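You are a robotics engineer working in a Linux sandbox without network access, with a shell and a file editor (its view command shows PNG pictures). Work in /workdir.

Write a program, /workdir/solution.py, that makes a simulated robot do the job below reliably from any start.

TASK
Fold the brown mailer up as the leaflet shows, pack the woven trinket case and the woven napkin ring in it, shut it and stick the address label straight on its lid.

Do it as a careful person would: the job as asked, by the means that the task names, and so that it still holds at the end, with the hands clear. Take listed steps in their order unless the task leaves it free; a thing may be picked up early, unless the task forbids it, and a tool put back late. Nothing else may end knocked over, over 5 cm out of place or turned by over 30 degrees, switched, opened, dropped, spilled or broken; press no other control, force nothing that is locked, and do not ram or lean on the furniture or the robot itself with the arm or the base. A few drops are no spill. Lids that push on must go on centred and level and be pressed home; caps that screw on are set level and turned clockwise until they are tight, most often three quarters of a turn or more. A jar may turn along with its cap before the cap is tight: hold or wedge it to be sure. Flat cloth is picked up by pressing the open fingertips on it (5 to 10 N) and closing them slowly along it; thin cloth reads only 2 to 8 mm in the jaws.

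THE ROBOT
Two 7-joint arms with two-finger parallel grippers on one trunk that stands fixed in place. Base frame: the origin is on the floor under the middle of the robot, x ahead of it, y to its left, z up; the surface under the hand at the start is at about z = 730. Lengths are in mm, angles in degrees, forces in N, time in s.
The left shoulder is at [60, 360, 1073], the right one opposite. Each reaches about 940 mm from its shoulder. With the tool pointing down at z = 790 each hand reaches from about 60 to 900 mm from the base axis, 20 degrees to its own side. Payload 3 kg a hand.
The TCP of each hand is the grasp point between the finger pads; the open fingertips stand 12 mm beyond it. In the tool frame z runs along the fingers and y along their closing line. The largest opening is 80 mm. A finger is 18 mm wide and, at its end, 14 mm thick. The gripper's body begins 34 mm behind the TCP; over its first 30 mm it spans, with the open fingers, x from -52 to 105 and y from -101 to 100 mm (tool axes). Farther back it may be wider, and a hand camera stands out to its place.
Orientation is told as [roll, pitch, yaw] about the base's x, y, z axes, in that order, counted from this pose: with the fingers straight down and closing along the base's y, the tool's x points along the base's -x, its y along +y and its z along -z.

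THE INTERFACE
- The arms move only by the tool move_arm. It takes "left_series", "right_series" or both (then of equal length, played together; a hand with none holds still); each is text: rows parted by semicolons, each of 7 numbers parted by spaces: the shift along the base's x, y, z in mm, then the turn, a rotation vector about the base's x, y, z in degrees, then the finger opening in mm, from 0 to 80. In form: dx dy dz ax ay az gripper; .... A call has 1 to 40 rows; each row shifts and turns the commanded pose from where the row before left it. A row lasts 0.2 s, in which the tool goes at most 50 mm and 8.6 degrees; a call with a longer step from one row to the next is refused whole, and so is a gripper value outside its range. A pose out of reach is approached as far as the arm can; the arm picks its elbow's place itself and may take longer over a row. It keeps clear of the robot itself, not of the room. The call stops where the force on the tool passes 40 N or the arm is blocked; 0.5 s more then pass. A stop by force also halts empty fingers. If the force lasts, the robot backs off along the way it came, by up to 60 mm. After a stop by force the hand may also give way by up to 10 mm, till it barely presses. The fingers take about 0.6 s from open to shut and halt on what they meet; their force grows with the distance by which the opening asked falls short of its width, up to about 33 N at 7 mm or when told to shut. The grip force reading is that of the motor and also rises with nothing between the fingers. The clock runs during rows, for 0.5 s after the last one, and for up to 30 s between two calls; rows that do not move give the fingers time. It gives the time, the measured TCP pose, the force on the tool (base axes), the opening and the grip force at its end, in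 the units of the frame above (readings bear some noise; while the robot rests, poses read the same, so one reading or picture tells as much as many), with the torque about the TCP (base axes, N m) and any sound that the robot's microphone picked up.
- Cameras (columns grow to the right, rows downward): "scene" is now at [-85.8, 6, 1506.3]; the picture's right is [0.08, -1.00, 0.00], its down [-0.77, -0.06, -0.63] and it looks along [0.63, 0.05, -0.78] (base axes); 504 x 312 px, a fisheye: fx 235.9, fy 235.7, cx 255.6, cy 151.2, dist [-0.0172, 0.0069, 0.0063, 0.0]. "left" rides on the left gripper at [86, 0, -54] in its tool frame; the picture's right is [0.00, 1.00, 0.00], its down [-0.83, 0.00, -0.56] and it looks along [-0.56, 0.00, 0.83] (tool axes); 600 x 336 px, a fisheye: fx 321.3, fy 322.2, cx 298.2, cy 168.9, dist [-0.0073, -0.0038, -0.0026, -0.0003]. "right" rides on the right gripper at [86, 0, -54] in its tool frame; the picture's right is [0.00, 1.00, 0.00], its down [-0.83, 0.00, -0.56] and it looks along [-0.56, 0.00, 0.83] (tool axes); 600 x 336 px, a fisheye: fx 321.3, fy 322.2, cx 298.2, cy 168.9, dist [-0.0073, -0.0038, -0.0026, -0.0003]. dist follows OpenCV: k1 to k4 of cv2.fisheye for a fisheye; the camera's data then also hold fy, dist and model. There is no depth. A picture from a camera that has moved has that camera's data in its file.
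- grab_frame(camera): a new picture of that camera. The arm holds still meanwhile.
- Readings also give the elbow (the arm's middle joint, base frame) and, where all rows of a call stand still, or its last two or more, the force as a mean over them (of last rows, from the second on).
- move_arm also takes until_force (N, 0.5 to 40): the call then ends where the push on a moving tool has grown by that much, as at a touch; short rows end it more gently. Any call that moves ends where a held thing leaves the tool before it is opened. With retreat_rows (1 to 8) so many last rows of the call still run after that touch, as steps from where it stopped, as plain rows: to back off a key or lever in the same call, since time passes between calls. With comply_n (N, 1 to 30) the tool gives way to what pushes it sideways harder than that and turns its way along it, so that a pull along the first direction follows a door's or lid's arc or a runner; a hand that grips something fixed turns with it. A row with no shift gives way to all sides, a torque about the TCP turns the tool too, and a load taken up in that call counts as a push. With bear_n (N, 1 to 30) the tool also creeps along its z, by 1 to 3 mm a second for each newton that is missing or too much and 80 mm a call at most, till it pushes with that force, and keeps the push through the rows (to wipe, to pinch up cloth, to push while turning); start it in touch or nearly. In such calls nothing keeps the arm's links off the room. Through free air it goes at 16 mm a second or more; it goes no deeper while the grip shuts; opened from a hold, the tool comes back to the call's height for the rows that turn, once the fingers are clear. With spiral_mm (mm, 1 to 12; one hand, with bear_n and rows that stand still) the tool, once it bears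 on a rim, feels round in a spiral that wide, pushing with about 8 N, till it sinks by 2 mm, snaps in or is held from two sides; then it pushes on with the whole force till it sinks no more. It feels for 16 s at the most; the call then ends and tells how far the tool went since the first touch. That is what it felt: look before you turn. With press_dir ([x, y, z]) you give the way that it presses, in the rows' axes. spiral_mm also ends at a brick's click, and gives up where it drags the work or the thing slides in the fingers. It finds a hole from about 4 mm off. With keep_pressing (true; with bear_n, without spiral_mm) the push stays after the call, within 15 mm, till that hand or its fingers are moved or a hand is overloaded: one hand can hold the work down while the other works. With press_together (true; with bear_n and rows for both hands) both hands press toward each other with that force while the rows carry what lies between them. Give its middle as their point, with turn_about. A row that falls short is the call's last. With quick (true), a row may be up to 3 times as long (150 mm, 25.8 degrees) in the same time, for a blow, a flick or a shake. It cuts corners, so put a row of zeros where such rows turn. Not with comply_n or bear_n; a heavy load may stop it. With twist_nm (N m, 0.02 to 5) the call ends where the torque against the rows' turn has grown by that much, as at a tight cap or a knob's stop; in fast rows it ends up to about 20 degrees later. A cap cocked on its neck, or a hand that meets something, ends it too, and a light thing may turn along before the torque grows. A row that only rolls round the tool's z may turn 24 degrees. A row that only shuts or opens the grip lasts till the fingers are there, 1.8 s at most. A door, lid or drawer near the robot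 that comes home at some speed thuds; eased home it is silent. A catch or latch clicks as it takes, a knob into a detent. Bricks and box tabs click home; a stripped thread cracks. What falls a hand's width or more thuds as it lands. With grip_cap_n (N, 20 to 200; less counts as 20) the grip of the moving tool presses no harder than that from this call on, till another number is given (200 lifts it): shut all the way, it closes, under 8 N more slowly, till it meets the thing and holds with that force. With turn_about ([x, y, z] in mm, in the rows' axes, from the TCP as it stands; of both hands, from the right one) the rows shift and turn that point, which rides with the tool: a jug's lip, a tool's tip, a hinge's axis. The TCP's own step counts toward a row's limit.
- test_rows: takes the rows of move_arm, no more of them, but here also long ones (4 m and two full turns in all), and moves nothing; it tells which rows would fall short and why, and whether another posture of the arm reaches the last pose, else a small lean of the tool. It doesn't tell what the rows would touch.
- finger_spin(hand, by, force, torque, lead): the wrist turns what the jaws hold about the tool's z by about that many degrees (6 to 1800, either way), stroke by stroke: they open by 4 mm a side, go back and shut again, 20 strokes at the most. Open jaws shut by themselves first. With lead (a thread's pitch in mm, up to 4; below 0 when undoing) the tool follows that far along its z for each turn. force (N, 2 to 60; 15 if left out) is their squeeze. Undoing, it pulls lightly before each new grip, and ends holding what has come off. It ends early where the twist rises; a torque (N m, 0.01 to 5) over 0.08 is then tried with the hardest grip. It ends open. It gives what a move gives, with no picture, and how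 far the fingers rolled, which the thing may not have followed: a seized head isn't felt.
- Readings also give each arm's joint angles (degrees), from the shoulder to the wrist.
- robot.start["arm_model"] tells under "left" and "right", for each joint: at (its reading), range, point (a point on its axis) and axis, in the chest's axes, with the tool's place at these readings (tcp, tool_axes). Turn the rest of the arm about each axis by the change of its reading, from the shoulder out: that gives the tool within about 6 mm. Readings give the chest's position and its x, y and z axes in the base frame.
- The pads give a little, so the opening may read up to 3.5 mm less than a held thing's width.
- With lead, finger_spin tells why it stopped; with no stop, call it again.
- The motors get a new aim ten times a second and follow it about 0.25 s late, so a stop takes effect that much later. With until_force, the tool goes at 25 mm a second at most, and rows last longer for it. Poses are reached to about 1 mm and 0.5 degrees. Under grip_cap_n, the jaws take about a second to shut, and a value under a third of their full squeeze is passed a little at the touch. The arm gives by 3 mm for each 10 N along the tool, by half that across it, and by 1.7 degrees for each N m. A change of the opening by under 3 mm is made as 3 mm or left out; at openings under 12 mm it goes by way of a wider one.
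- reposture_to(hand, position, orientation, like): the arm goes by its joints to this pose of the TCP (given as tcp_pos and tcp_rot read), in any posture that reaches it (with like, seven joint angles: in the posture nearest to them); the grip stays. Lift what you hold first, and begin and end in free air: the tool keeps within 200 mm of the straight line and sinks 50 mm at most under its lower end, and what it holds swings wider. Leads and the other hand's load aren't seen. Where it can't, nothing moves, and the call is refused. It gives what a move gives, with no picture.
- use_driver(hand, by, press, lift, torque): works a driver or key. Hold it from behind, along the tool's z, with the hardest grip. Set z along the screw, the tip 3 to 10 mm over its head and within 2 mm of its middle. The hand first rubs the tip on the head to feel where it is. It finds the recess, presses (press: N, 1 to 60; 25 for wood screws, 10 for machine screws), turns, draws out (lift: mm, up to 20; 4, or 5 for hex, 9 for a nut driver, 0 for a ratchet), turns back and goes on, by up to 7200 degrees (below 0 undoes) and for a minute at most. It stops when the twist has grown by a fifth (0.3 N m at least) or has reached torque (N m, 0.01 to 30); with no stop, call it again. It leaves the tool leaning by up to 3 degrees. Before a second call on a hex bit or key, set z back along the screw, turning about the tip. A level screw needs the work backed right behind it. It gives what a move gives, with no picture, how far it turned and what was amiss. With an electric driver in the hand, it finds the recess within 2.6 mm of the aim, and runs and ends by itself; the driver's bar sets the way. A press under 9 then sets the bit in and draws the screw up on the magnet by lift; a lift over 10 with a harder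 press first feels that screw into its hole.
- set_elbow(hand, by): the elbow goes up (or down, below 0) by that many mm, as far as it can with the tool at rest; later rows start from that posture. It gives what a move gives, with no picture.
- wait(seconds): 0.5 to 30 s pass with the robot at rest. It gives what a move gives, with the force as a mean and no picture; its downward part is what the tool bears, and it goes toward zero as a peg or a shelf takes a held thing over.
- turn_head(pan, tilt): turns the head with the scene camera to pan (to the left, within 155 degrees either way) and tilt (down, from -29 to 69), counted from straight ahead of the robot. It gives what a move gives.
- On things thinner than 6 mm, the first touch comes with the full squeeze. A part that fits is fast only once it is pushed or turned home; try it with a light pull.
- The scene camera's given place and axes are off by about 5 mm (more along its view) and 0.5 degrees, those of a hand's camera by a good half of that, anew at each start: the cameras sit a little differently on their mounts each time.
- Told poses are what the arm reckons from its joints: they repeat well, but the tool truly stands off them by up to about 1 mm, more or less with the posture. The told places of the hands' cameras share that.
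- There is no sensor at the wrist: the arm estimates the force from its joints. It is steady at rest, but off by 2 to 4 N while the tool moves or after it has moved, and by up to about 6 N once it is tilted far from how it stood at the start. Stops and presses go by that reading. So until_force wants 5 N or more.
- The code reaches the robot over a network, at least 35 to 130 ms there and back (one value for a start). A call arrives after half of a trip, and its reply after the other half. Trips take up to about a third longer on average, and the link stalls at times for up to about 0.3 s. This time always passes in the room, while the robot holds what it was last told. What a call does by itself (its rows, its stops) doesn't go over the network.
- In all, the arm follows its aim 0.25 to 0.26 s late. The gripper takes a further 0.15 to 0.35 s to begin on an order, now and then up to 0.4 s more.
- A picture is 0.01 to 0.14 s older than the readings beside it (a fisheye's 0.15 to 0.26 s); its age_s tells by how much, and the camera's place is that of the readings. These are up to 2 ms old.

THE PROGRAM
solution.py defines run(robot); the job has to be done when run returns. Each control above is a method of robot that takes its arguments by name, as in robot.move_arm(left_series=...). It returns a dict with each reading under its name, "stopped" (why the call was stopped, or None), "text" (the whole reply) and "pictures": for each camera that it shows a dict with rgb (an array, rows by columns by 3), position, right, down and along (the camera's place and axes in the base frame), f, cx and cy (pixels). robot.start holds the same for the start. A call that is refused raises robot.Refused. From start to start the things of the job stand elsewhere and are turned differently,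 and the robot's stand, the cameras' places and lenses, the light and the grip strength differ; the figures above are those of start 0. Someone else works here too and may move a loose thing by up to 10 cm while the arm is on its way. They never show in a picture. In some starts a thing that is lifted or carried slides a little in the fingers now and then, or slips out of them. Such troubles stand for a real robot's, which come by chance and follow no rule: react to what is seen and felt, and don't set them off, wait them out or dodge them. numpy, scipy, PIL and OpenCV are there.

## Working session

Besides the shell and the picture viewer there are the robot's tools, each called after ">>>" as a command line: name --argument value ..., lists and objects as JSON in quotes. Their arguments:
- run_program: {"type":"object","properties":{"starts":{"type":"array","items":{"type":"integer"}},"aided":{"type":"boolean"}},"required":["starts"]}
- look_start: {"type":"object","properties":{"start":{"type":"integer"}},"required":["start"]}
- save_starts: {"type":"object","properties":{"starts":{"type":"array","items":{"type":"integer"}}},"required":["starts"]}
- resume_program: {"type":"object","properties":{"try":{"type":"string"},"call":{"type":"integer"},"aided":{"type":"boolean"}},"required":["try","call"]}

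Start 0 reads:
clock: 0.0
left_tcp_pos: [624.6, 314.4, 1047.3]
left_tcp_rot: [0.0, 0.0, -0.1]
left_wrist_force: [0.0, 0.0, 0.0]
left_torque: [0.0, 0.0, 0.0]
left_finger_gap: 79.9
left_grasp_force: 0.0
left_joint angles: [5.5, 4.5, -1.0, 116.6, 0.0, 59.0, 4.5]
left_elbow: [166.1, 351.0, 1382.0]
right_tcp_pos: [591.0, -221.7, 999.2]
right_tcp_rot: [0.0, 0.0, 0.0]
right_wrist_force: [0.0, 0.0, 0.0]
right_torque: [0.0, 0.0, 0.0]
right_finger_gap: 79.9
right_grasp_force: 0.1
right_joint angles: [8.9, 4.9, 5.8, 123.7, -0.6, 51.4, 15.1]
right_elbow: [166.0, -334.8, 1380.9]
chest position: [0.1, 0.0, 1073.0]
chest axes: [[1.0, -0.0002, 0.0], [0.0002, 1.0, 0.0], [0.0, 0.0, 1.0]]
head pan, tilt: [4.4, 50.9]
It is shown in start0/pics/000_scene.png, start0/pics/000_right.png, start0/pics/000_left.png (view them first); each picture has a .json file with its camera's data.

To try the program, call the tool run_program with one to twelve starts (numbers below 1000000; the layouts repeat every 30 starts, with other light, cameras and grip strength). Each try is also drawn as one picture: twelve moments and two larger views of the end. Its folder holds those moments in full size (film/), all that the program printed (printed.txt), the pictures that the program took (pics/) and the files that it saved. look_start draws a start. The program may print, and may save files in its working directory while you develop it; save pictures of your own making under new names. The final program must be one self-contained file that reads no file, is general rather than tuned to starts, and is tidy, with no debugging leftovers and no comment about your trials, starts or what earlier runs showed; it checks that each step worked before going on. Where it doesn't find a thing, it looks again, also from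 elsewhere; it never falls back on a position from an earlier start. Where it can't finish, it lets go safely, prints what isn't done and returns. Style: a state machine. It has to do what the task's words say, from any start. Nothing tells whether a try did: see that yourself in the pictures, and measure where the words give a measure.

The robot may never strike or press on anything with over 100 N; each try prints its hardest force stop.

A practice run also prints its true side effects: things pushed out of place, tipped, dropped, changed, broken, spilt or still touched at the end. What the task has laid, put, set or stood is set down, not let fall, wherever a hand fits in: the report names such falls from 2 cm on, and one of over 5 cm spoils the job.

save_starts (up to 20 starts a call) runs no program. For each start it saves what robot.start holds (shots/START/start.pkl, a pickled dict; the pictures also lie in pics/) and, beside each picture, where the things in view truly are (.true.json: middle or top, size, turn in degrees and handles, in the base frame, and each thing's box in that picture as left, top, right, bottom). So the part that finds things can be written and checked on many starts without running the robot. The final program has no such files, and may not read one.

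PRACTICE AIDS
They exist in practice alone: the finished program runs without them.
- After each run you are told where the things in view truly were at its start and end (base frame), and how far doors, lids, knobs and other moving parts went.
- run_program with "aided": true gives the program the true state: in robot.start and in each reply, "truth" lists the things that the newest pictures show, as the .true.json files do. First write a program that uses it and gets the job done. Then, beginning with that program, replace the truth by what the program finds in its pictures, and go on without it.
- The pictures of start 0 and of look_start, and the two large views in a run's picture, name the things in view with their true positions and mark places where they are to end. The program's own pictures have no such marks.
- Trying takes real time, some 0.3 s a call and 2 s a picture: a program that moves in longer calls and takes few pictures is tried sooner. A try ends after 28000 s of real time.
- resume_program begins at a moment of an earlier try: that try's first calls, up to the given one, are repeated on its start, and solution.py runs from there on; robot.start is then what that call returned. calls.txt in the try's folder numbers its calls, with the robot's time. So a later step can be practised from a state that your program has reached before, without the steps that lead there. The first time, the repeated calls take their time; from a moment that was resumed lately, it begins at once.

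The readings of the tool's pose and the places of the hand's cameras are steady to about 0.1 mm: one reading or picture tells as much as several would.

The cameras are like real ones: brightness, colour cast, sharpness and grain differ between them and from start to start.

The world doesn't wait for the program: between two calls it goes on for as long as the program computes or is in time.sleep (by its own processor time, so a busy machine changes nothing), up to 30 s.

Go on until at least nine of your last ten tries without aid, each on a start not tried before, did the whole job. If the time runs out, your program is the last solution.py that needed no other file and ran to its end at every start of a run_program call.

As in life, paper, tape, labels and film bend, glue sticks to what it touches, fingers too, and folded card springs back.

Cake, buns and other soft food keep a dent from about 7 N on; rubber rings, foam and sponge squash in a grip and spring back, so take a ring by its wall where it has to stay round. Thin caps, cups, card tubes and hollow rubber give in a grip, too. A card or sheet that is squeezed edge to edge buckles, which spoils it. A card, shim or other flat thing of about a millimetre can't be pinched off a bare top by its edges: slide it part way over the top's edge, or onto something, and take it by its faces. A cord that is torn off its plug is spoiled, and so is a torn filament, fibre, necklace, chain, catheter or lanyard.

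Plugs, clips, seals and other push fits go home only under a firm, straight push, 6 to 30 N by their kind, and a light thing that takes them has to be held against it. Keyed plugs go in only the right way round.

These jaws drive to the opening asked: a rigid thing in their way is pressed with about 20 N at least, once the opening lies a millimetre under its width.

```bash
cd /workdir; ls -laR . | head -50; cat start0/pics/*.json; nproc; free -g; python3 -V; pip list 2>/dev/null
```

```text
.:
total 16
drwxr-xr-x  4 agent agent 4096 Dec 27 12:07 .
drwxr-xr-x 22 root  root  4096 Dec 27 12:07 ..
drwxr-xr-x  2 agent agent 4096 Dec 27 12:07 pics
drwxr-xr-x  3 agent agent 4096 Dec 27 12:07 start0

./pics:
total 8
drwxr-xr-x 2 agent agent 4096 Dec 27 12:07 .
drwxr-xr-x 4 agent agent 4096 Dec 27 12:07 ..

./start0:
total 12
drwxr-xr-x 3 agent agent 4096 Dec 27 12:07 .
drwxr-xr-x 4 agent agent 4096 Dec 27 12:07 ..
drwxr-xr-x 2 agent agent 4096 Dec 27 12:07 pics

./start0/pics:
total 864
drwxr-xr-x 2 agent agent   4096 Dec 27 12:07 .
drwxr-xr-x 3 agent agent   4096 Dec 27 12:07 ..
-rw-r--r-- 1 agent agent    272 Jan  1  1970 000_left.json
-rw-r--r-- 1 agent agent 303478 Jan  1  1970 000_left.png
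-rw-r--r-- 1 agent agent    275 Jan  1  1970 000_right.json
-rw-r--r-- 1 agent agent 326008 Jan  1  1970 000_right.png
-rw-r--r-- 1 agent agent    267 Jan  1  1970 000_scene.json
-rw-r--r-- 1 agent agent 228497 Jan  1  1970 000_scene.png
{"position": [536.1, 315.8, 1101.6], "right": [0.0011, 1.0, 0.0001], "down": [0.8274, -0.001, 0.5616], "along": [0.5616, -0.0005, -0.8274], "f": 321.3, "cx": 298.2, "cy": 168.9, "fy": 322.2, "dist": [-0.0073, -0.0038, -0.0026, -0.0003], "model": "fisheye", "age_s": 0.156}{"position": [505.5, -222.1, 1052.9], "right": [0.0007, 1.0, -0.0001], "down": [0.8269, -0.0005, 0.5624], "along": [0.5624, -0.0005, -0.8269], "f": 321.3, "cx": 298.2, "cy": 168.9, "fy": 322.2, "dist": [-0.0073, -0.0038, -0.0026, -0.0003], "model": "fisheye", "age_s": 0.211}{"position": [-85.8, 6.0, 1506.3], "right": [0.0767, -0.9971, 0.0], "down": [-0.7732, -0.0595, -0.6313], "along": [0.6294, 0.0484, -0.7755], "f": 235.9, "cx": 255.6, "cy": 151.2, "fy": 235.7, "dist": [-0.0172, 0.0069, 0.0063, 0.0], "model": "fisheye", "age_s": 0.216}2
               total        used        free      shared  buff/cache   available
Mem:               3           0           3           0           0           3
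Swap:              0           0           0
Python 3.13.15
```

View /workdir/start0/pics/000_scene.png

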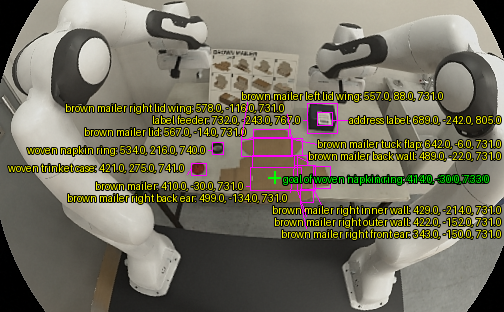

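View /workdir/start0/pics/000_right.png

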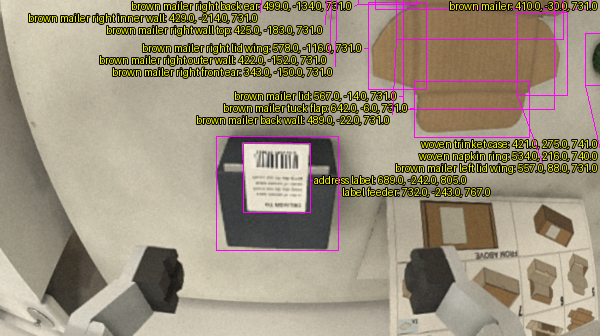

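View /workdir/start0/pics/000_left.png

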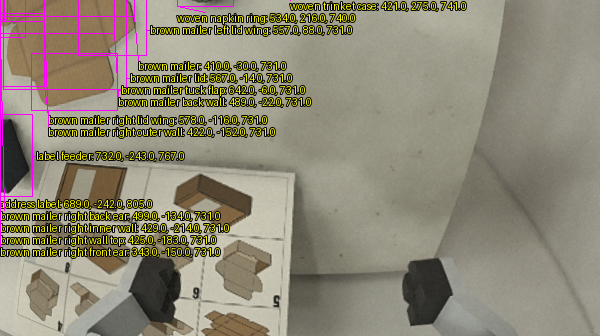

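>>> save_starts --starts '[0,1,2,3,4,5,6,7,8,9,10,11,12,13,14,15,16,17,18,19]'

```text
shots/0: start.pkl, pics/000_scene.true.json, pics/000_right.true.json, pics/000_left.true.json
shots/1: start.pkl, pics/000_scene.true.json, pics/000_right.true.json, pics/000_left.true.json
shots/2: start.pkl, pics/000_scene.true.json, pics/000_right.true.json, pics/000_left.true.json
shots/3: start.pkl, pics/000_scene.true.json, pics/000_right.true.json, pics/000_left.true.json
shots/4: start.pkl, pics/000_scene.true.json, pics/000_right.true.json, pics/000_left.true.json
shots/5: start.pkl, pics/000_scene.true.json, pics/000_right.true.json, pics/000_left.true.json
shots/6: start.pkl, pics/000_scene.true.json, pics/000_right.true.json, pics/000_left.true.json
shots/7: start.pkl, pics/000_scene.true.json, pics/000_right.true.json, pics/000_left.true.json
shots/8: start.pkl, pics/000_scene.true.json, pics/000_right.true.json, pics/000_left.true.json
shots/9: start.pkl, pics/000_scene.true.json, pics/000_right.true.json, pics/000_left.true.json
shots/10: start.pkl, pics/000_scene.true.json, pics/000_right.true.json, pics/000_left.true.json
shots/11: start.pkl, pics/000_scene.true.json, pics/000_right.true.json, pics/000_left.true.json
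shots/12: start.pkl, pics/000_scene.true.json, pics/000_right.true.json, pics/000_left.true.json
shots/13: start.pkl, pics/000_scene.true.json, pics/000_right.true.json, pics/000_left.true.json
shots/14: start.pkl, pics/000_scene.true.json, pics/000_right.true.json, pics/000_left.true.json
shots/15: start.pkl, pics/000_scene.true.json, pics/000_right.true.json, pics/000_left.true.json
shots/16: start.pkl, pics/000_scene.true.json, pics/000_right.true.json, pics/000_left.true.json
shots/17: start.pkl, pics/000_scene.true.json, pics/000_right.true.json, pics/000_left.true.json
shots/18: start.pkl, pics/000_scene.true.json, pics/000_right.true.json, pics/000_left.true.json
shots/19: start.pkl, pics/000_scene.true.json, pics/000_right.true.json, pics/000_left.true.json
```

```bash
cd /workdir; ls shots/0 shots/0/pics; cat shots/0/pics/000_scene.true.json; echo; cat shots/0/pics/000_right.true.json | head -c 1500; python3 -c "
import pickle
s=pickle.load(open('shots/0/start.pkl','rb'))
for k,v in s.items():
    if k!='pictures': print(k,':',v)
for k,v in s['pictures'].items(): print(k,{a:(b if a!='rgb' else b.shape) for a,b in v.items()})
import numpy, scipy, cv2, PIL
print(numpy.__version__, scipy.__version__, cv2.__version__, PIL.__version__)
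"; python3 -c "import matplotlib" ; python3 -c "import mujoco"
```

```text
shots/0:
pics
start.pkl

shots/0/pics:
000_left.json
000_left.png
000_left.true.json
000_right.json
000_right.png
000_right.true.json
000_scene.json
000_scene.png
000_scene.true.json
{"time_s": 0.0, "things": [{"name": "brown mailer", "centre": [410.0, -30.0, 731.0], "size": [186.0, 103.0, 3.0], "yaw": -84.0, "tilt": 0, "foot_top_z": [730.0, 733.0], "box": [250, 167, 301, 190]}, {"name": "woven trinket case", "centre": [421.0, 275.0, 741.0], "size": [56.0, 56.0, 22.0], "yaw": -167.0, "tilt": 0, "foot_top_z": [730.0, 752.0], "box": [191, 163, 206, 175]}, {"name": "brown mailer inside", "top": [414.0, -30.0, 733.0], "size": [142.0, 76.0], "yaw": -84.0}, {"name": "woven napkin ring", "centre": [534.0, 216.0, 740.0], "size": [50.0, 52.0, 21.0], "yaw": 26.0, "tilt": 0, "foot_top_z": [730.0, 751.0], "box": [212, 142, 223, 154]}, {"name": "address label", "centre": [689.0, -242.0, 805.0], "size": [60.0, 80.0, 0.0], "yaw": -92.0, "tilt": 0, "foot_top_z": [805.0, 806.0], "box": [317, 112, 332, 125]}, {"name": "label feeder", "centre": [732.0, -243.0, 767.0], "size": [120.0, 118.0, 75.0], "yaw": -92.0, "tilt": 0, "foot_top_z": [730.0, 805.0], "box": [307, 103, 337, 133]}, {"name": "brown mailer right lid wing", "centre": [578.0, -116.0, 731.0], "handles": [[590.0, -134.0, 731.0]], "moves": "turns", "axis": [-0.99, -0.1, 0.0], "pivot": [574.0, -96.0, 731.0], "now": 0.0, "shut_open": [90.0, 0.0], "box": [291, 138, 302, 155]}, {"name": "brown mailer right back ear", "centre": [499.0, -134.0, 731.0], "handles": [[497.0, -151.0, 731.0]], "moves": "turns", "axis": [-0.99, -0.1, 0.0], "pivot": [499.0, -112.0, 731.0], "now": 0.0, "shut_open": [90.0, 0.0], "box": [294, 155, 307, 165]}, {"name": "brown mailer right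 inner wall", "centre": [429.0, -214.0, 731.0], "handles": [[431.0, -234.0, 731.0]], "moves": "turns", "axis": [-0.99, -0.1, 0.0], "pivot": [426.0, -187.0, 731.0], "now": -0.0, "shut_open": [90.0, 0.0], "box": [313, 166, 330, 188]}, {"name": "brown mailer right wall top", "centre": [425.0, -183.0, 731.0], "moves": "turns", "axis": [-0.99, -0.1, 0.0], "pivot": [425.0, -180.0, 731.0], "now": -0.0, "shut_open": [90.0, 0.0]}, {"name": "brown mailer right outer wall", "centre": [422.0, -152.0, 731.0], "moves": "turns", "axis": [-0.99, -0.1, 0.0], "pivot": [419.0, -123.0, 731.0], "now": -0.0, "shut_open": [90.0, 0.0], "box": [297, 165, 315, 190]}, {"name": "brown mailer lid", "centre": [567.0, -14.0, 731.0], "moves": "turns", "axis": [0.1, -0.99, 0.0], "pivot": [518.0, -19.0, 731.0], "now": -0.0, "shut_open": [90.0, 0.0], "box": [253, 137, 292, 156]}, {"name": "brown mailer tuck flap", "centre": [642.0, -6.0, 731.0], "handles": [[659.0, -5.0, 731.0]], "moves": "turns", "axis": [0.1, -0.99, 0.0], "pivot": [617.0, -9.0, 731.0], "now": -0.0, "shut_open": [90.0, 0.0], "box": [253, 129, 288, 138]}, {"name": "brown mailer back wall", "centre": [489.0, -22.0, 731.0], "moves": "turns", "axis": [0.1, -0.99, 0.0], "pivot": [461.0, -25.0, 731.0], "now": -0.0, "shut_open": [90.0, 0.0], "box": [252, 155, 297, 167]}, {"name": "brown mailer right front ear", "centre": [343.0, -150.0, 731.0], "handles": [[349.0, -167.0, 731.0]], "moves": "turns", "axis": [-0.99, -0.1, 0.0], "pivot": [339.0, -128.0, 731.0], "now": -0.0, "shut_open": [90.0, 0.0], "box": [300, 189, 313, 202]}, {"name": "brown mailer left lid wing", "centre": [557.0, 88.0, 731.0], "handles": [[565.0, 108.0, 731.0]], "moves": "turns", "axis": [0.99, 0.1, 0.0], "pivot": [557.0, 67.0, 731.0], "now": 0.0, "shut_open": [90.0, 0.0], "box":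 [241, 139, 253, 156]}]}
{"time_s": 0.0, "things": [{"name": "brown mailer", "centre": [410.0, -30.0, 731.0], "size": [186.0, 103.0, 3.0], "yaw": -84.0, "tilt": 0, "foot_top_z": [730.0, 733.0], "box": [375, -159, 591, 9]}, {"name": "woven trinket case", "centre": [421.0, 275.0, 741.0], "size": [56.0, 56.0, 22.0], "yaw": -167.0, "tilt": 0, "foot_top_z": [730.0, 752.0], "box": [620, -9, 631, 15]}, {"name": "brown mailer inside", "top": [414.0, -30.0, 733.0], "size": [142.0, 76.0], "yaw": -84.0}, {"name": "woven napkin ring", "centre": [534.0, 216.0, 740.0], "size": [50.0, 52.0, 21.0], "yaw": 26.0, "tilt": 0, "foot_top_z": [730.0, 751.0], "box": [585, 33, 624, 85]}, {"name": "address label", "centre": [689.0, -242.0, 805.0], "size": [60.0, 80.0, 0.0], "yaw": -92.0, "tilt": 0, "foot_top_z": [805.0, 806.0], "box": [243, 143, 310, 212]}, {"name": "label feeder", "centre": [732.0, -243.0, 767.0], "size": [120.0, 118.0, 75.0], "yaw": -92.0, "tilt": 0, "foot_top_z": [730.0, 805.0], "box": [216, 136, 338, 250]}, {"name": "brown mailer right lid wing", "centre": [578.0, -116.0, 731.0], "handles": [[590.0, -134.0, 731.0]], "moves": "turns", "axis": [-0.99, -0.1, 0.0], "pivot": [574.0, -96.0, 731.0], "now": 0.0, "shut_open": [90.0, 0.0], "box": [368, 2, 426, 89]}, {"name": "brown mailer right back ear", "centre": [499.0, -134.0, 731.0], "handles": [[497.0, -151.0, 731.0]], "moves": "turns", "axis": [-0.99, -0.1, 0.0], "pivot": [499.0, -112.0, 731.0], "now": 0.0, "shut_open": [90.0, 0.0], "box": [358, -52, 416, 4]stopped : None
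text : clock: 0.0
left_tcp_pos: [624.6, 314.4, 1047.3]
left_tcp_rot: [0.0, 0.0, -0.1]
left_wrist_force: [0.0, 0.0, 0.0]
left_torque: [0.0, 0.0, 0.0]
left_finger_gap: 79.9
left_grasp_force: 0.0
left_joint angles: [5.5, 4.5, -1.0, 116.6, 0.0, 59.0, 4.5]
left_elbow: [166.1, 351.0, 1382.0]
right_tcp_pos: [591.0, -221.7, 999.2]
right_tcp_rot: [0.0, 0.0, 0.0]
right_wrist_force: [0.0, 0.0, 0.0]
right_torque: [0.0, 0.0, 0.0]
right_finger_gap: 79.9
right_grasp_force: 0.1
right_joint angles: [8.9, 4.9, 5.8, 123.7, -0.6, 51.4, 15.1]
right_elbow: [166.0, -334.8, 1380.9]
chest position: [0.1, 0.0, 1073.0]
chest axes: [[1.0, -0.0002, 0.0], [0.0002, 1.0, 0.0], [0.0, 0.0, 1.0]]
head pan, tilt: [4.4, 50.9]
clock : 0.0
left_tcp_pos : [624.6, 314.4, 1047.3]
left_tcp_rot : [0.0, 0.0, -0.1]
left_wrist_force : [0.0, 0.0, 0.0]
left_torque : [0.0, 0.0, 0.0]
left_finger_gap : 79.9
left_grasp_force : 0.0
left_joint angles : [5.5, 4.5, -1.0, 116.6, 0.0, 59.0, 4.5]
left_elbow : [166.1, 351.0, 1382.0]
right_tcp_pos : [591.0, -221.7, 999.2]
right_tcp_rot : [0.0, 0.0, 0.0]
right_wrist_force : [0.0, 0.0, 0.0]
right_torque : [0.0, 0.0, 0.0]
right_finger_gap : 79.9
right_grasp_force : 0.1
right_joint angles : [8.9, 4.9, 5.8, 123.7, -0.6, 51.4, 15.1]
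right_elbow : [166.0, -334.8, 1380.9]
chest position : [0.1, 0.0, 1073.0]
chest axes : [[1.0, -0.0002, 0.0], [0.0002, 1.0, 0.0], [0.0, 0.0, 1.0]]
head pan, tilt : [4.4, 50.9]
arm_model : {'left': {'at': [5.55, 4.46, -0.96, 116.59, 0.03, 58.97, 4.53], 'range': [[-164.0, 164.0], [-99.0, 99.0], [-164.0, 164.0], [6.0, 174.0], [-164.0, 164.0], [-33.0, 179.0], [-209.0, 119.0]], 'point': [[60.0, 360.0, 0.0], [60.0, 360.0, 0.0], [84.4, 357.6, 315.0], [166.4, 351.0, 308.6], [536.8, 321.5, 181.3], [536.8, 321.5, 181.3], [624.5, 314.5, 74.2]], 'axis': [[0.0, 0.0, -1.0], [0.0966, 0.9953, 0.0], [-0.0773, 0.0075, -0.997], [0.0801, 0.9968, 0.0013], [-0.854, 0.0679, 0.5158], [0.0798, 0.9968, 0.0008], [0.0003, -0.0008, 1.0]], 'slides': [False, False, False, False, False, False, False], 'tcp': [624.4, 314.6, -25.8], 'tool_axes': [[-1.0, 0.0007, 0.0003], [0.0007, 1.0, 0.0008], [-0.0003, 0.0008, -1.0]]}, 'right': {'at': [8.92, 4.86, 5.75, 123.72, -0.61, 51.4, 15.05], 'range': [[-164.0, 164.0], [-99.0, 99.0], [-164.0, 164.0], [6.0, 174.0], [-164.0, 164.0], [-33.0, 179.0], [-209.0, 119.0]], 'point': [[60.0, -360.0, 0.0], [60.0, -360.0, 0.0], [86.4, -355.9, 314.9], [166.0, -335.0, 307.9], [505.9, -244.6, 133.1], [505.9, -244.6, 133.1], [590.9, -221.8, 26.2]], 'axis': [[0.0, 0.0, 1.0], [-0.155, 0.9879, 0.0], [0.0837, 0.0131, 0.9964], [-0.2529, 0.9675, 0.0085], [0.7552, 0.2029, -0.6233], [-0.2593, 0.9658, 0.0002], [0.0008, 0.0004, -1.0]], 'slides': [False, False, False, False, False, False, False], 'tcp': [591.0, -221.7, -73.8], 'tool_axes': [[-1.0, 0.0004, -0.0008], [0.0004, 1.0, 0.0004], [0.0008, 0.0004, -1.0]]}}
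scene {'position': array([ -85.8,    6. , 1506.3]), 'right': array([ 0.0767, -0.9971,  0.    ]), 'down': array([-0.7732, -0.0595, -0.6313]), 'along': array([ 0.6294,  0.0484, -0.7755]), 'f': 235.9, 'cx': 255.6, 'cy': 151.2, 'fy': 235.7, 'dist': array([-0.0172,  0.0069,  0.0063,  0.    ]), 'model': 'fisheye', 'age_s': 0.216, 'rgb': (312, 504, 3)}
right {'position': array([ 505.5, -222.1, 1052.9]), 'right': array([ 7.e-04,  1.e+00, -1.e-04]), 'down': array([ 8.269e-01, -5.000e-04,  5.624e-01]), 'along': array([ 5.624e-01, -5.000e-04, -8.269e-01]), 'f': 321.3, 'cx': 298.2, 'cy': 168.9, 'fy': 322.2, 'dist': array([-0.0073, -0.0038, -0.0026, -0.0003]), 'model': 'fisheye', 'age_s': 0.211, 'rgb': (336, 600, 3)}
left {'position': array([ 536.1,  315.8, 1101.6]), 'right': array([1.1e-03, 1.0e+00, 1.0e-04]), 'down': array([ 0.8274, -0.001 ,  0.5616]), 'along': array([ 5.616e-01, -5.000e-04, -8.274e-01]), 'f': 321.3, 'cx': 298.2, 'cy': 168.9, 'fy': 322.2, 'dist': array([-0.0073, -0.0038, -0.0026, -0.0003]), 'model': 'fisheye', 'age_s': 0.156, 'rgb': (336, 600, 3)}
2.3.5 1.16.1 4.12.0 12.3.0Traceback (most recent call last):
  File "<string>", line 1, in <module>
    import matplotlib
ModuleNotFoundError: No module named 'matplotlib'
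```

>>> save_starts --starts '[20,21,22,23,24,25,26,27,28,29]'

```text
shots/20: start.pkl, pics/000_scene.true.json, pics/000_right.true.json, pics/000_left.true.json
shots/21: start.pkl, pics/000_scene.true.json, pics/000_right.true.json, pics/000_left.true.json
shots/22: start.pkl, pics/000_scene.true.json, pics/000_right.true.json, pics/000_left.true.json
shots/23: start.pkl, pics/000_scene.true.json, pics/000_right.true.json, pics/000_left.true.json
shots/24: start.pkl, pics/000_scene.true.json, pics/000_right.true.json, pics/000_left.true.json
shots/25: start.pkl, pics/000_scene.true.json, pics/000_right.true.json, pics/000_left.true.json
shots/26: start.pkl, pics/000_scene.true.json, pics/000_right.true.json, pics/000_left.true.json
shots/27: start.pkl, pics/000_scene.true.json, pics/000_right.true.json, pics/000_left.true.json
shots/28: start.pkl, pics/000_scene.true.json, pics/000_right.true.json, pics/000_left.true.json
shots/29: start.pkl, pics/000_scene.true.json, pics/000_right.true.json, pics/000_left.true.json
```

```bash
cd /workdir; cat > summ.py <<'E'
import json,pickle
for i in range(30):
    T={}
    for c in ['scene','left','right']:
        for t in json.load(open(f'shots/{i}/pics/000_{c}.true.json'))['things']: T[t['name']]=t
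    s=pickle.load(open(f'shots/{i}/start.pkl','rb'))
    print(i, s['left_tcp_pos'], s['right_tcp_pos'], s['chest position'], s['head pan, tilt'])
    for n,t in T.items():
        if 'moves' in t: continue
        print('    ',n,t.get('centre',t.get('top')),t['size'],t['yaw'])
E
python3 summ.py
```

```text
0 [624.6, 314.4, 1047.3] [591.0, -221.7, 999.2] [0.1, 0.0, 1073.0] [4.4, 50.9]
     brown mailer [410.0, -30.0, 731.0] [186.0, 103.0, 3.0] -84.0
     woven trinket case [421.0, 275.0, 741.0] [56.0, 56.0, 22.0] -167.0
     brown mailer inside [414.0, -30.0, 733.0] [142.0, 76.0] -84.0
     woven napkin ring [534.0, 216.0, 740.0] [50.0, 52.0, 21.0] 26.0
     address label [689.0, -242.0, 805.0] [60.0, 80.0, 0.0] -92.0
     label feeder [732.0, -243.0, 767.0] [120.0, 118.0, 75.0] -92.0
1 [597.4, 258.4, 989.1] [535.2, -148.2, 1068.6] [-0.1, 0.2, 1073.1] [-2.6, 53.9]
     brown mailer [610.0, 26.0, 731.0] [186.0, 103.0, 3.0] 87.0
     woven trinket case [454.0, 262.0, 741.0] [56.0, 56.0, 22.0] -156.0
     brown mailer inside [606.0, 26.0, 733.0] [142.0, 76.0] 87.0
     woven napkin ring [611.0, 315.0, 740.0] [50.0, 52.0, 21.0] -141.0
     address label [531.0, -378.0, 805.0] [60.0, 80.0, 0.0] -63.0
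2 [526.0, 280.9, 1036.6] [528.9, -128.1, 1046.5] [-0.0, 0.0, 1072.9] [16.9, 39.5]
     brown mailer [386.0, -5.0, 731.0] [186.0, 103.0, 3.0] -50.0
     woven trinket case [605.0, 314.0, 741.0] [56.0, 56.0, 22.0] 91.0
     brown mailer inside [389.0, -3.0, 733.0] [142.0, 76.0] -50.0
     woven napkin ring [492.0, 381.0, 740.0] [50.0, 52.0, 21.0] 28.0
     address label [525.0, -267.0, 805.0] [60.0, 80.0, 0.0] -61.0
     label feeder [563.0, -246.0, 767.0] [120.0, 118.0, 75.0] -61.0
3 [522.2, 257.6, 1043.7] [592.5, -225.2, 1012.8] [-0.1, 0.1, 1072.8] [-2.5, 39.1]
     brown mailer [368.0, -38.0, 731.0] [186.0, 103.0, 3.0] -101.0
     woven trinket case [431.0, 275.0, 741.0] [56.0, 56.0, 22.0] 37.0
     brown mailer inside [372.0, -39.0, 733.0] [142.0, 76.0] -101.0
     woven napkin ring [586.0, 223.0, 740.0] [50.0, 52.0, 21.0] -129.0
     address label [477.0, -337.0, 805.0] [60.0, 80.0, 0.0] -108.0
     label feeder [518.0, -350.0, 767.0] [120.0, 118.0, 75.0] -108.0
     leaflet [791.0, -52.0, 863.0] [420.0, 193.0, 265.0] -96.0
4 [556.1, 238.1, 1005.1] [489.5, -269.7, 1042.4] [0.3, -0.1, 1073.0] [-13.7, 59.2]
     brown mailer [397.0, -54.0, 731.0] [186.0, 103.0, 3.0] -93.0
     woven trinket case [322.0, 227.0, 741.0] [56.0, 56.0, 22.0] 58.0
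     brown mailer inside [401.0, -54.0, 733.0] [142.0, 76.0] -93.0
     woven napkin ring [515.0, 232.0, 740.0] [50.0, 52.0, 21.0] -118.0
     address label [387.0, -434.0, 805.0] [60.0, 80.0, 0.0] -101.0
     label feeder [429.0, -442.0, 767.0] [120.0, 118.0, 75.0] -101.0
5 [507.3, 368.7, 1016.8] [681.0, -127.5, 1066.1] [0.0, -0.2, 1073.0] [14.7, 53.1]
     brown mailer [484.0, 20.0, 731.0] [186.0, 103.0, 3.0] -114.0
     woven trinket case [609.0, 377.0, 741.0] [56.0, 56.0, 22.0] -122.0
     brown mailer inside [487.0, 18.0, 733.0] [142.0, 76.0] -114.0
     woven napkin ring [515.0, 342.0, 740.0] [50.0, 52.0, 21.0] 43.0
     address label [628.0, -257.0, 805.0] [60.0, 80.0, 0.0] -77.0
     label feeder [670.0, -247.0, 767.0] [120.0, 118.0, 75.0] -77.0
6 [545.4, 335.4, 1061.5] [540.1, -120.4, 1033.8] [0.2, -0.1, 1072.9] [10.1, 42.3]
     brown mailer [512.0, 32.0, 731.0] [186.0, 103.0, 3.0] -102.0
     woven trinket case [609.0, 308.0, 741.0] [56.0, 56.0, 22.0] -114.0
     brown mailer inside [516.0, 31.0, 733.0] [142.0, 76.0] -102.0
     woven napkin ring [449.0, 258.0, 740.0] [50.0, 52.0, 21.0] 131.0
     address label [588.0, -306.0, 805.0] [60.0, 80.0, 0.0] -97.0
     label feeder [631.0, -312.0, 767.0] [120.0, 118.0, 75.0] -97.0
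7 [543.4, 309.4, 1030.0] [497.8, -154.8, 975.3] [0.1, -0.1, 1073.1] [-2.8, 52.5]
     brown mailer [469.0, -28.0, 731.0] [186.0, 103.0, 3.0] -87.0
     woven trinket case [650.0, 278.0, 741.0] [56.0, 56.0, 22.0] 180.0
     brown mailer inside [473.0, -27.0, 733.0] [142.0, 76.0] -87.0
     woven napkin ring [660.0, 369.0, 740.0] [50.0, 52.0, 21.0] 125.0
     address label [711.0, -253.0, 805.0] [60.0, 80.0, 0.0] -53.0
     label feeder [745.0, -227.0, 767.0] [120.0, 118.0, 75.0] -53.0
8 [524.1, 343.1, 1038.8] [540.8, -175.7, 1047.5] [-0.2, 0.0, 1073.1] [-6.3, 55.6]
     brown mailer [444.0, 18.0, 731.0] [186.0, 103.0, 3.0] -122.0
     woven trinket case [615.0, 271.0, 741.0] [56.0, 56.0, 22.0] -90.0
     brown mailer inside [447.0, 16.0, 733.0] [142.0, 76.0] -122.0
     woven napkin ring [492.0, 325.0, 740.0] [50.0, 52.0, 21.0] 134.0
     address label [450.0, -346.0, 805.0] [60.0, 80.0, 0.0] -80.0
     label feeder [492.0, -339.0, 767.0] [120.0, 118.0, 75.0] -80.0
9 [551.4, 317.8, 987.1] [609.4, -157.3, 1013.3] [0.1, -0.2, 1073.0] [19.3, 57.3]
     brown mailer [486.0, 32.0, 731.0] [186.0, 103.0, 3.0] -66.0
     woven trinket case [586.0, 332.0, 741.0] [56.0, 56.0, 22.0] 96.0
     brown mailer inside [490.0, 34.0, 733.0] [142.0, 76.0] -66.0
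     woven napkin ring [486.0, 348.0, 740.0] [50.0, 52.0, 21.0] 73.0
     address label [523.0, -302.0, 805.0] [60.0, 80.0, 0.0] -75.0
     label feeder [565.0, -291.0, 767.0] [120.0, 118.0, 75.0] -75.0
10 [552.0, 229.5, 1050.1] [494.2, -244.9, 980.7] [0.0, -0.0, 1073.0] [-9.4, 52.0]
     brown mailer [387.0, -66.0, 731.0] [186.0, 103.0, 3.0] -103.0
     woven trinket case [566.0, 305.0, 741.0] [56.0, 56.0, 22.0] -110.0
     brown mailer inside [391.0, -67.0, 733.0] [142.0, 76.0] -103.0
     woven napkin ring [426.0, 247.0, 740.0] [50.0, 52.0, 21.0] -10.0
     address label [467.0, -346.0, 805.0] [60.0, 80.0, 0.0] -70.0
     label feeder [508.0, -331.0, 767.0] [120.0, 118.0, 75.0] -70.0
11 [469.8, 253.1, 1010.5] [580.7, -236.8, 1030.0] [0.1, -0.0, 1073.1] [-2.7, 50.9]
     brown mailer [487.0, -50.0, 731.0] [186.0, 103.0, 3.0] -93.0
     woven trinket case [639.0, 194.0, 741.0] [56.0, 56.0, 22.0] 121.0
     brown mailer inside [491.0, -50.0, 733.0] [142.0, 76.0] -93.0
     woven napkin ring [647.0, 286.0, 740.0] [50.0, 52.0, 21.0] -92.0
     address label [522.0, -323.0, 805.0] [60.0, 80.0, 0.0] -113.0
     label feeder [561.0, -339.0, 767.0] [120.0, 118.0, 75.0] -113.0
12 [440.6, 306.0, 971.7] [568.2, -153.0, 1066.3] [0.1, -0.0, 1073.2] [1.0, 50.9]
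     brown mailer [509.0, 83.0, 731.0] [186.0, 103.0, 3.0] 164.0
     woven trinket case [654.0, 245.0, 741.0] [56.0, 56.0, 22.0] -92.0
     brown mailer inside [508.0, 79.0, 733.0] [142.0, 76.0] 164.0
     woven napkin ring [568.0, 240.0, 740.0] [50.0, 52.0, 21.0] -71.0
     address label [640.0, -255.0, 805.0] [60.0, 80.0, 0.0] -115.0
     label feeder [679.0, -273.0, 767.0] [120.0, 118.0, 75.0] -115.0
13 [530.5, 346.6, 973.1] [543.3, -103.9, 1062.9] [-0.0, -0.0, 1073.2] [14.5, 53.1]
     brown mailer [552.0, 26.0, 731.0] [186.0, 103.0, 3.0] 3.0
     woven trinket case [578.0, 342.0, 741.0] [56.0, 56.0, 22.0] -22.0
     brown mailer inside [552.0, 30.0, 733.0] [142.0, 76.0] 3.0
     woven napkin ring [394.0, 310.0, 740.0] [50.0, 52.0, 21.0] -106.0
     address label [665.0, -166.0, 805.0] [60.0, 80.0, 0.0] -93.0
     label feeder [708.0, -168.0, 767.0] [120.0, 118.0, 75.0] -93.0
14 [551.2, 205.2, 1055.5] [569.0, -284.6, 1018.8] [-0.2, -0.1, 1073.1] [-10.6, 55.1]
     brown mailer [397.0, -55.0, 731.0] [186.0, 103.0, 3.0] -105.0
     woven trinket case [676.0, 191.0, 741.0] [56.0, 56.0, 22.0] -106.0
     brown mailer inside [401.0, -56.0, 733.0] [142.0, 76.0] -105.0
     woven napkin ring [563.0, 184.0, 740.0] [50.0, 52.0, 21.0] 71.0
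     address label [461.0, -329.0, 805.0] [60.0, 80.0, 0.0] -73.0
     label feeder [502.0, -316.0, 767.0] [120.0, 118.0, 75.0] -73.0
15 [555.1, 382.9, 1014.8] [498.8, -139.2, 977.4] [-0.1, -0.1, 1073.1] [11.6, 45.3]
     brown mailer [509.0, -19.0, 731.0] [186.0, 103.0, 3.0] 63.0
     woven trinket case [516.0, 403.0, 741.0] [56.0, 56.0, 22.0] -109.0
     brown mailer inside [506.0, -17.0, 733.0] [142.0, 76.0] 63.0
     woven napkin ring [384.0, 353.0, 740.0] [50.0, 52.0, 21.0] 18.0
     address label [602.0, -240.0, 805.0] [60.0, 80.0, 0.0] -85.0
     label feeder [644.0, -237.0, 767.0] [120.0, 118.0, 75.0] -85.0
16 [491.6, 336.9, 1013.0] [532.9, -196.4, 1073.3] [-0.1, 0.0, 1073.0] [0.9, 52.3]
     brown mailer [441.0, 0.0, 731.0] [186.0, 103.0, 3.0] -92.0
     woven trinket case [489.0, 316.0, 741.0] [56.0, 56.0, 22.0] 160.0
     brown mailer inside [445.0, -1.0, 733.0] [142.0, 76.0] -92.0
     woven napkin ring [690.0, 290.0, 740.0] [50.0, 52.0, 21.0] 143.0
     address label [676.0, -205.0, 805.0] [60.0, 80.0, 0.0] -113.0
     label feeder [716.0, -221.0, 767.0] [120.0, 118.0, 75.0] -113.0
17 [594.3, 355.5, 980.9] [663.5, -181.4, 1014.8] [0.1, 0.0, 1072.9] [-3.0, 55.0]
     brown mailer [429.0, 20.0, 731.0] [186.0, 103.0, 3.0] -110.0
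     woven trinket case [578.0, 261.0, 741.0] [56.0, 56.0, 22.0] -82.0
     brown mailer inside [432.0, 19.0, 733.0] [142.0, 76.0] -110.0
     woven napkin ring [471.0, 399.0, 740.0] [50.0, 52.0, 21.0] -64.0
     address label [529.0, -264.0, 805.0] [60.0, 80.0, 0.0] -105.0
     label feeder [570.0, -275.0, 767.0] [120.0, 118.0, 75.0] -105.0
     leaflet [805.0, -45.0, 863.0] [420.0, 193.0, 265.0] -95.0
18 [573.8, 268.7, 1042.2] [545.4, -198.9, 980.1] [0.2, -0.0, 1072.8] [9.3, 52.1]
     brown mailer [432.0, -3.0, 731.0] [186.0, 103.0, 3.0] 26.0
     woven trinket case [529.0, 282.0, 741.0] [56.0, 56.0, 22.0] 152.0
     brown mailer inside [430.0, 0.0, 733.0] [142.0, 76.0] 26.0
     woven napkin ring [748.0, 223.0, 740.0] [50.0, 52.0, 21.0] 14.0
     address label [561.0, -226.0, 805.0] [60.0, 80.0, 0.0] -121.0
     label feeder [598.0, -248.0, 767.0] [120.0, 118.0, 75.0] -121.0
     leaflet [848.0, -43.0, 863.0] [420.0, 193.0, 265.0] -92.0
19 [625.3, 126.8, 1019.4] [527.9, -359.0, 1070.8] [-0.0, 0.0, 1072.9] [-6.2, 37.9]
     brown mailer [419.0, -54.0, 731.0] [186.0, 103.0, 3.0] -117.0
     woven trinket case [623.0, 129.0, 741.0] [56.0, 56.0, 22.0] -9.0
     brown mailer inside [422.0, -56.0, 733.0] [142.0, 76.0] -117.0
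     woven napkin ring [674.0, 37.0, 740.0] [50.0, 52.0, 21.0] -81.0
     address label [586.0, -322.0, 805.0] [60.0, 80.0, 0.0] -119.0
     leaflet [848.0, 26.0, 863.0] [420.0, 193.0, 265.0] -85.0
     label feeder [623.0, -343.0, 767.0] [120.0, 118.0, 75.0] -119.0
20 [540.2, 262.2, 982.6] [569.2, -147.2, 989.1] [0.0, 0.0, 1073.0] [-1.6, 51.8]
     brown mailer [461.0, -12.0, 731.0] [186.0, 103.0, 3.0] -117.0
     woven trinket case [440.0, 251.0, 741.0] [56.0, 56.0, 22.0] -120.0
     brown mailer inside [465.0, -14.0, 733.0] [142.0, 76.0] -117.0
     woven napkin ring [695.0, 302.0, 740.0] [50.0, 52.0, 21.0] 161.0
     address label [613.0, -329.0, 805.0] [60.0, 80.0, 0.0] -69.0
     label feeder [653.0, -314.0, 767.0] [120.0, 118.0, 75.0] -69.0
21 [606.2, 262.5, 975.0] [518.3, -286.7, 1009.2] [-0.2, 0.1, 1073.0] [-11.4, 54.6]
     brown mailer [545.0, -71.0, 731.0] [186.0, 103.0, 3.0] 62.0
     woven trinket case [464.0, 148.0, 741.0] [56.0, 56.0, 22.0] -40.0
     brown mailer inside [541.0, -69.0, 733.0] [142.0, 76.0] 62.0
     woven napkin ring [624.0, 256.0, 740.0] [50.0, 52.0, 21.0] -25.0
     address label [499.0, -373.0, 805.0] [60.0, 80.0, 0.0] -90.0
     label feeder [542.0, -373.0, 767.0] [120.0, 118.0, 75.0] -90.0
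22 [420.7, 395.0, 1004.9] [485.2, -1.4, 996.1] [0.1, -0.3, 1073.0] [-12.2, 50.8]
     brown mailer [379.0, 125.0, 731.0] [186.0, 103.0, 3.0] -85.0
     woven trinket case [579.0, 410.0, 741.0] [56.0, 56.0, 22.0] -10.0
     brown mailer inside [383.0, 126.0, 733.0] [142.0, 76.0] -85.0
     woven napkin ring [618.0, 302.0, 740.0] [50.0, 52.0, 21.0] -169.0
     address label [494.0, -205.0, 805.0] [60.0, 80.0, 0.0] -109.0
23 [415.2, 304.4, 1004.1] [638.3, -13.2, 1012.2] [0.1, -0.1, 1072.9] [5.5, 52.0]
     brown mailer [376.0, 153.0, 731.0] [186.0, 103.0, 3.0] -90.0
     woven trinket case [546.0, 373.0, 741.0] [56.0, 56.0, 22.0] 39.0
     brown mailer inside [380.0, 153.0, 733.0] [142.0, 76.0] -90.0
     woven napkin ring [648.0, 365.0, 740.0] [50.0, 52.0, 21.0] -64.0
     address label [435.0, -253.0, 805.0] [60.0, 80.0, 0.0] -105.0
     leaflet [841.0, 130.0, 863.0] [420.0, 193.0, 265.0] -87.0
24 [609.2, 271.5, 981.4] [486.4, -234.2, 990.9] [0.1, -0.0, 1072.9] [-8.0, 38.5]
     brown mailer [601.0, -61.0, 731.0] [186.0, 103.0, 3.0] -72.0
     woven trinket case [659.0, 304.0, 741.0] [56.0, 56.0, 22.0] 60.0
     brown mailer inside [605.0, -60.0, 733.0] [142.0, 76.0] -72.0
     woven napkin ring [707.0, 210.0, 740.0] [50.0, 52.0, 21.0] 35.0
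     address label [755.0, -342.0, 805.0] [60.0, 80.0, 0.0] -61.0
25 [575.8, 395.1, 986.7] [407.2, -51.9, 1074.9] [0.0, -0.0, 1073.0] [17.9, 62.5]
     brown mailer [361.0, 90.0, 731.0] [186.0, 103.0, 3.0] -104.0
     woven trinket case [363.0, 390.0, 741.0] [56.0, 56.0, 22.0] 35.0
     brown mailer inside [365.0, 89.0, 733.0] [142.0, 76.0] -104.0
     woven napkin ring [530.0, 282.0, 740.0] [50.0, 52.0, 21.0] 101.0
     address label [534.0, -292.0, 805.0] [60.0, 80.0, 0.0] -71.0
26 [480.7, 68.3, 1035.5] [465.1, -328.7, 1006.6] [-0.2, 0.0, 1073.0] [-32.1, 60.3]
     brown mailer [478.0, -143.0, 731.0] [186.0, 103.0, 3.0] -76.0
     woven trinket case [703.0, 146.0, 741.0] [56.0, 56.0, 22.0] 69.0
     brown mailer inside [482.0, -142.0, 733.0] [142.0, 76.0] -76.0
     woven napkin ring [410.0, 136.0, 740.0] [50.0, 52.0, 21.0] 62.0
     address label [521.0, -448.0, 805.0] [60.0, 80.0, 0.0] -103.0
     label feeder [563.0, -458.0, 767.0] [120.0, 118.0, 75.0] -103.0
27 [560.6, 379.3, 1024.4] [655.5, -105.0, 1040.3] [0.1, 0.0, 1073.0] [12.5, 39.8]
     brown mailer [528.0, 65.0, 731.0] [186.0, 103.0, 3.0] 165.0
     woven trinket case [644.0, 331.0, 741.0] [56.0, 56.0, 22.0] -32.0
     brown mailer inside [527.0, 61.0, 733.0] [142.0, 76.0] 165.0
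     woven napkin ring [396.0, 272.0, 740.0] [50.0, 52.0, 21.0] 135.0
     address label [625.0, -268.0, 805.0] [60.0, 80.0, 0.0] -60.0
     label feeder [663.0, -247.0, 767.0] [120.0, 118.0, 75.0] -60.0
     leaflet [864.0, 74.0, 863.0] [420.0, 193.0, 265.0] -89.0
28 [613.5, 211.3, 998.9] [507.1, -196.0, 1058.3] [0.2, 0.0, 1072.7] [12.7, 52.2]
     brown mailer [454.0, -8.0, 731.0] [186.0, 103.0, 3.0] -177.0
     woven trinket case [560.0, 168.0, 741.0] [56.0, 56.0, 22.0] 29.0
     brown mailer inside [454.0, -12.0, 733.0] [142.0, 76.0] -177.0
     woven napkin ring [417.0, 141.0, 740.0] [50.0, 52.0, 21.0] 134.0
     address label [503.0, -355.0, 805.0] [60.0, 80.0, 0.0] -90.0
     label feeder [546.0, -355.0, 767.0] [120.0, 118.0, 75.0] -90.0
29 [509.4, 275.6, 997.4] [537.0, -92.4, 983.4] [0.0, 0.0, 1073.0] [-5.0, 47.0]
     brown mailer [404.0, 3.0, 731.0] [186.0, 103.0, 3.0] -104.0
     woven trinket case [553.0, 268.0, 741.0] [56.0, 56.0, 22.0] -6.0
     brown mailer inside [408.0, 2.0, 733.0] [142.0, 76.0] -104.0
     woven napkin ring [464.0, 394.0, 740.0] [50.0, 52.0, 21.0] -22.0
     address label [506.0, -271.0, 805.0] [60.0, 80.0, 0.0] -108.0
     label feeder [547.0, -285.0, 767.0] [120.0, 118.0, 75.0] -108.0
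```

```bash
cd /workdir; python3 -c "
import pickle,numpy as np,cv2
for k in range(3):
    ims=[pickle.load(open(f'shots/{i}/start.pkl','rb'))['pictures']['scene']['rgb'] for i in range(k*12,min(30,k*12+12))]
    while len(ims)<12: ims.append(ims[0]*0)
    M=np.vstack([np.hstack(ims[r*3:r*3+3]) for r in range(4)])
    cv2.imwrite(f'pics/m{k}.png',M[...,::-1])
s=pickle.load(open('shots/0/start.pkl','rb'))
cv2.imwrite('pics/s0.png',cv2.resize(s['pictures']['scene']['rgb'][30:230,150:380,::-1],None,fx=6,fy=6,interpolation=cv2.INTER_CUBIC))
"
```

```text
(no output)
```

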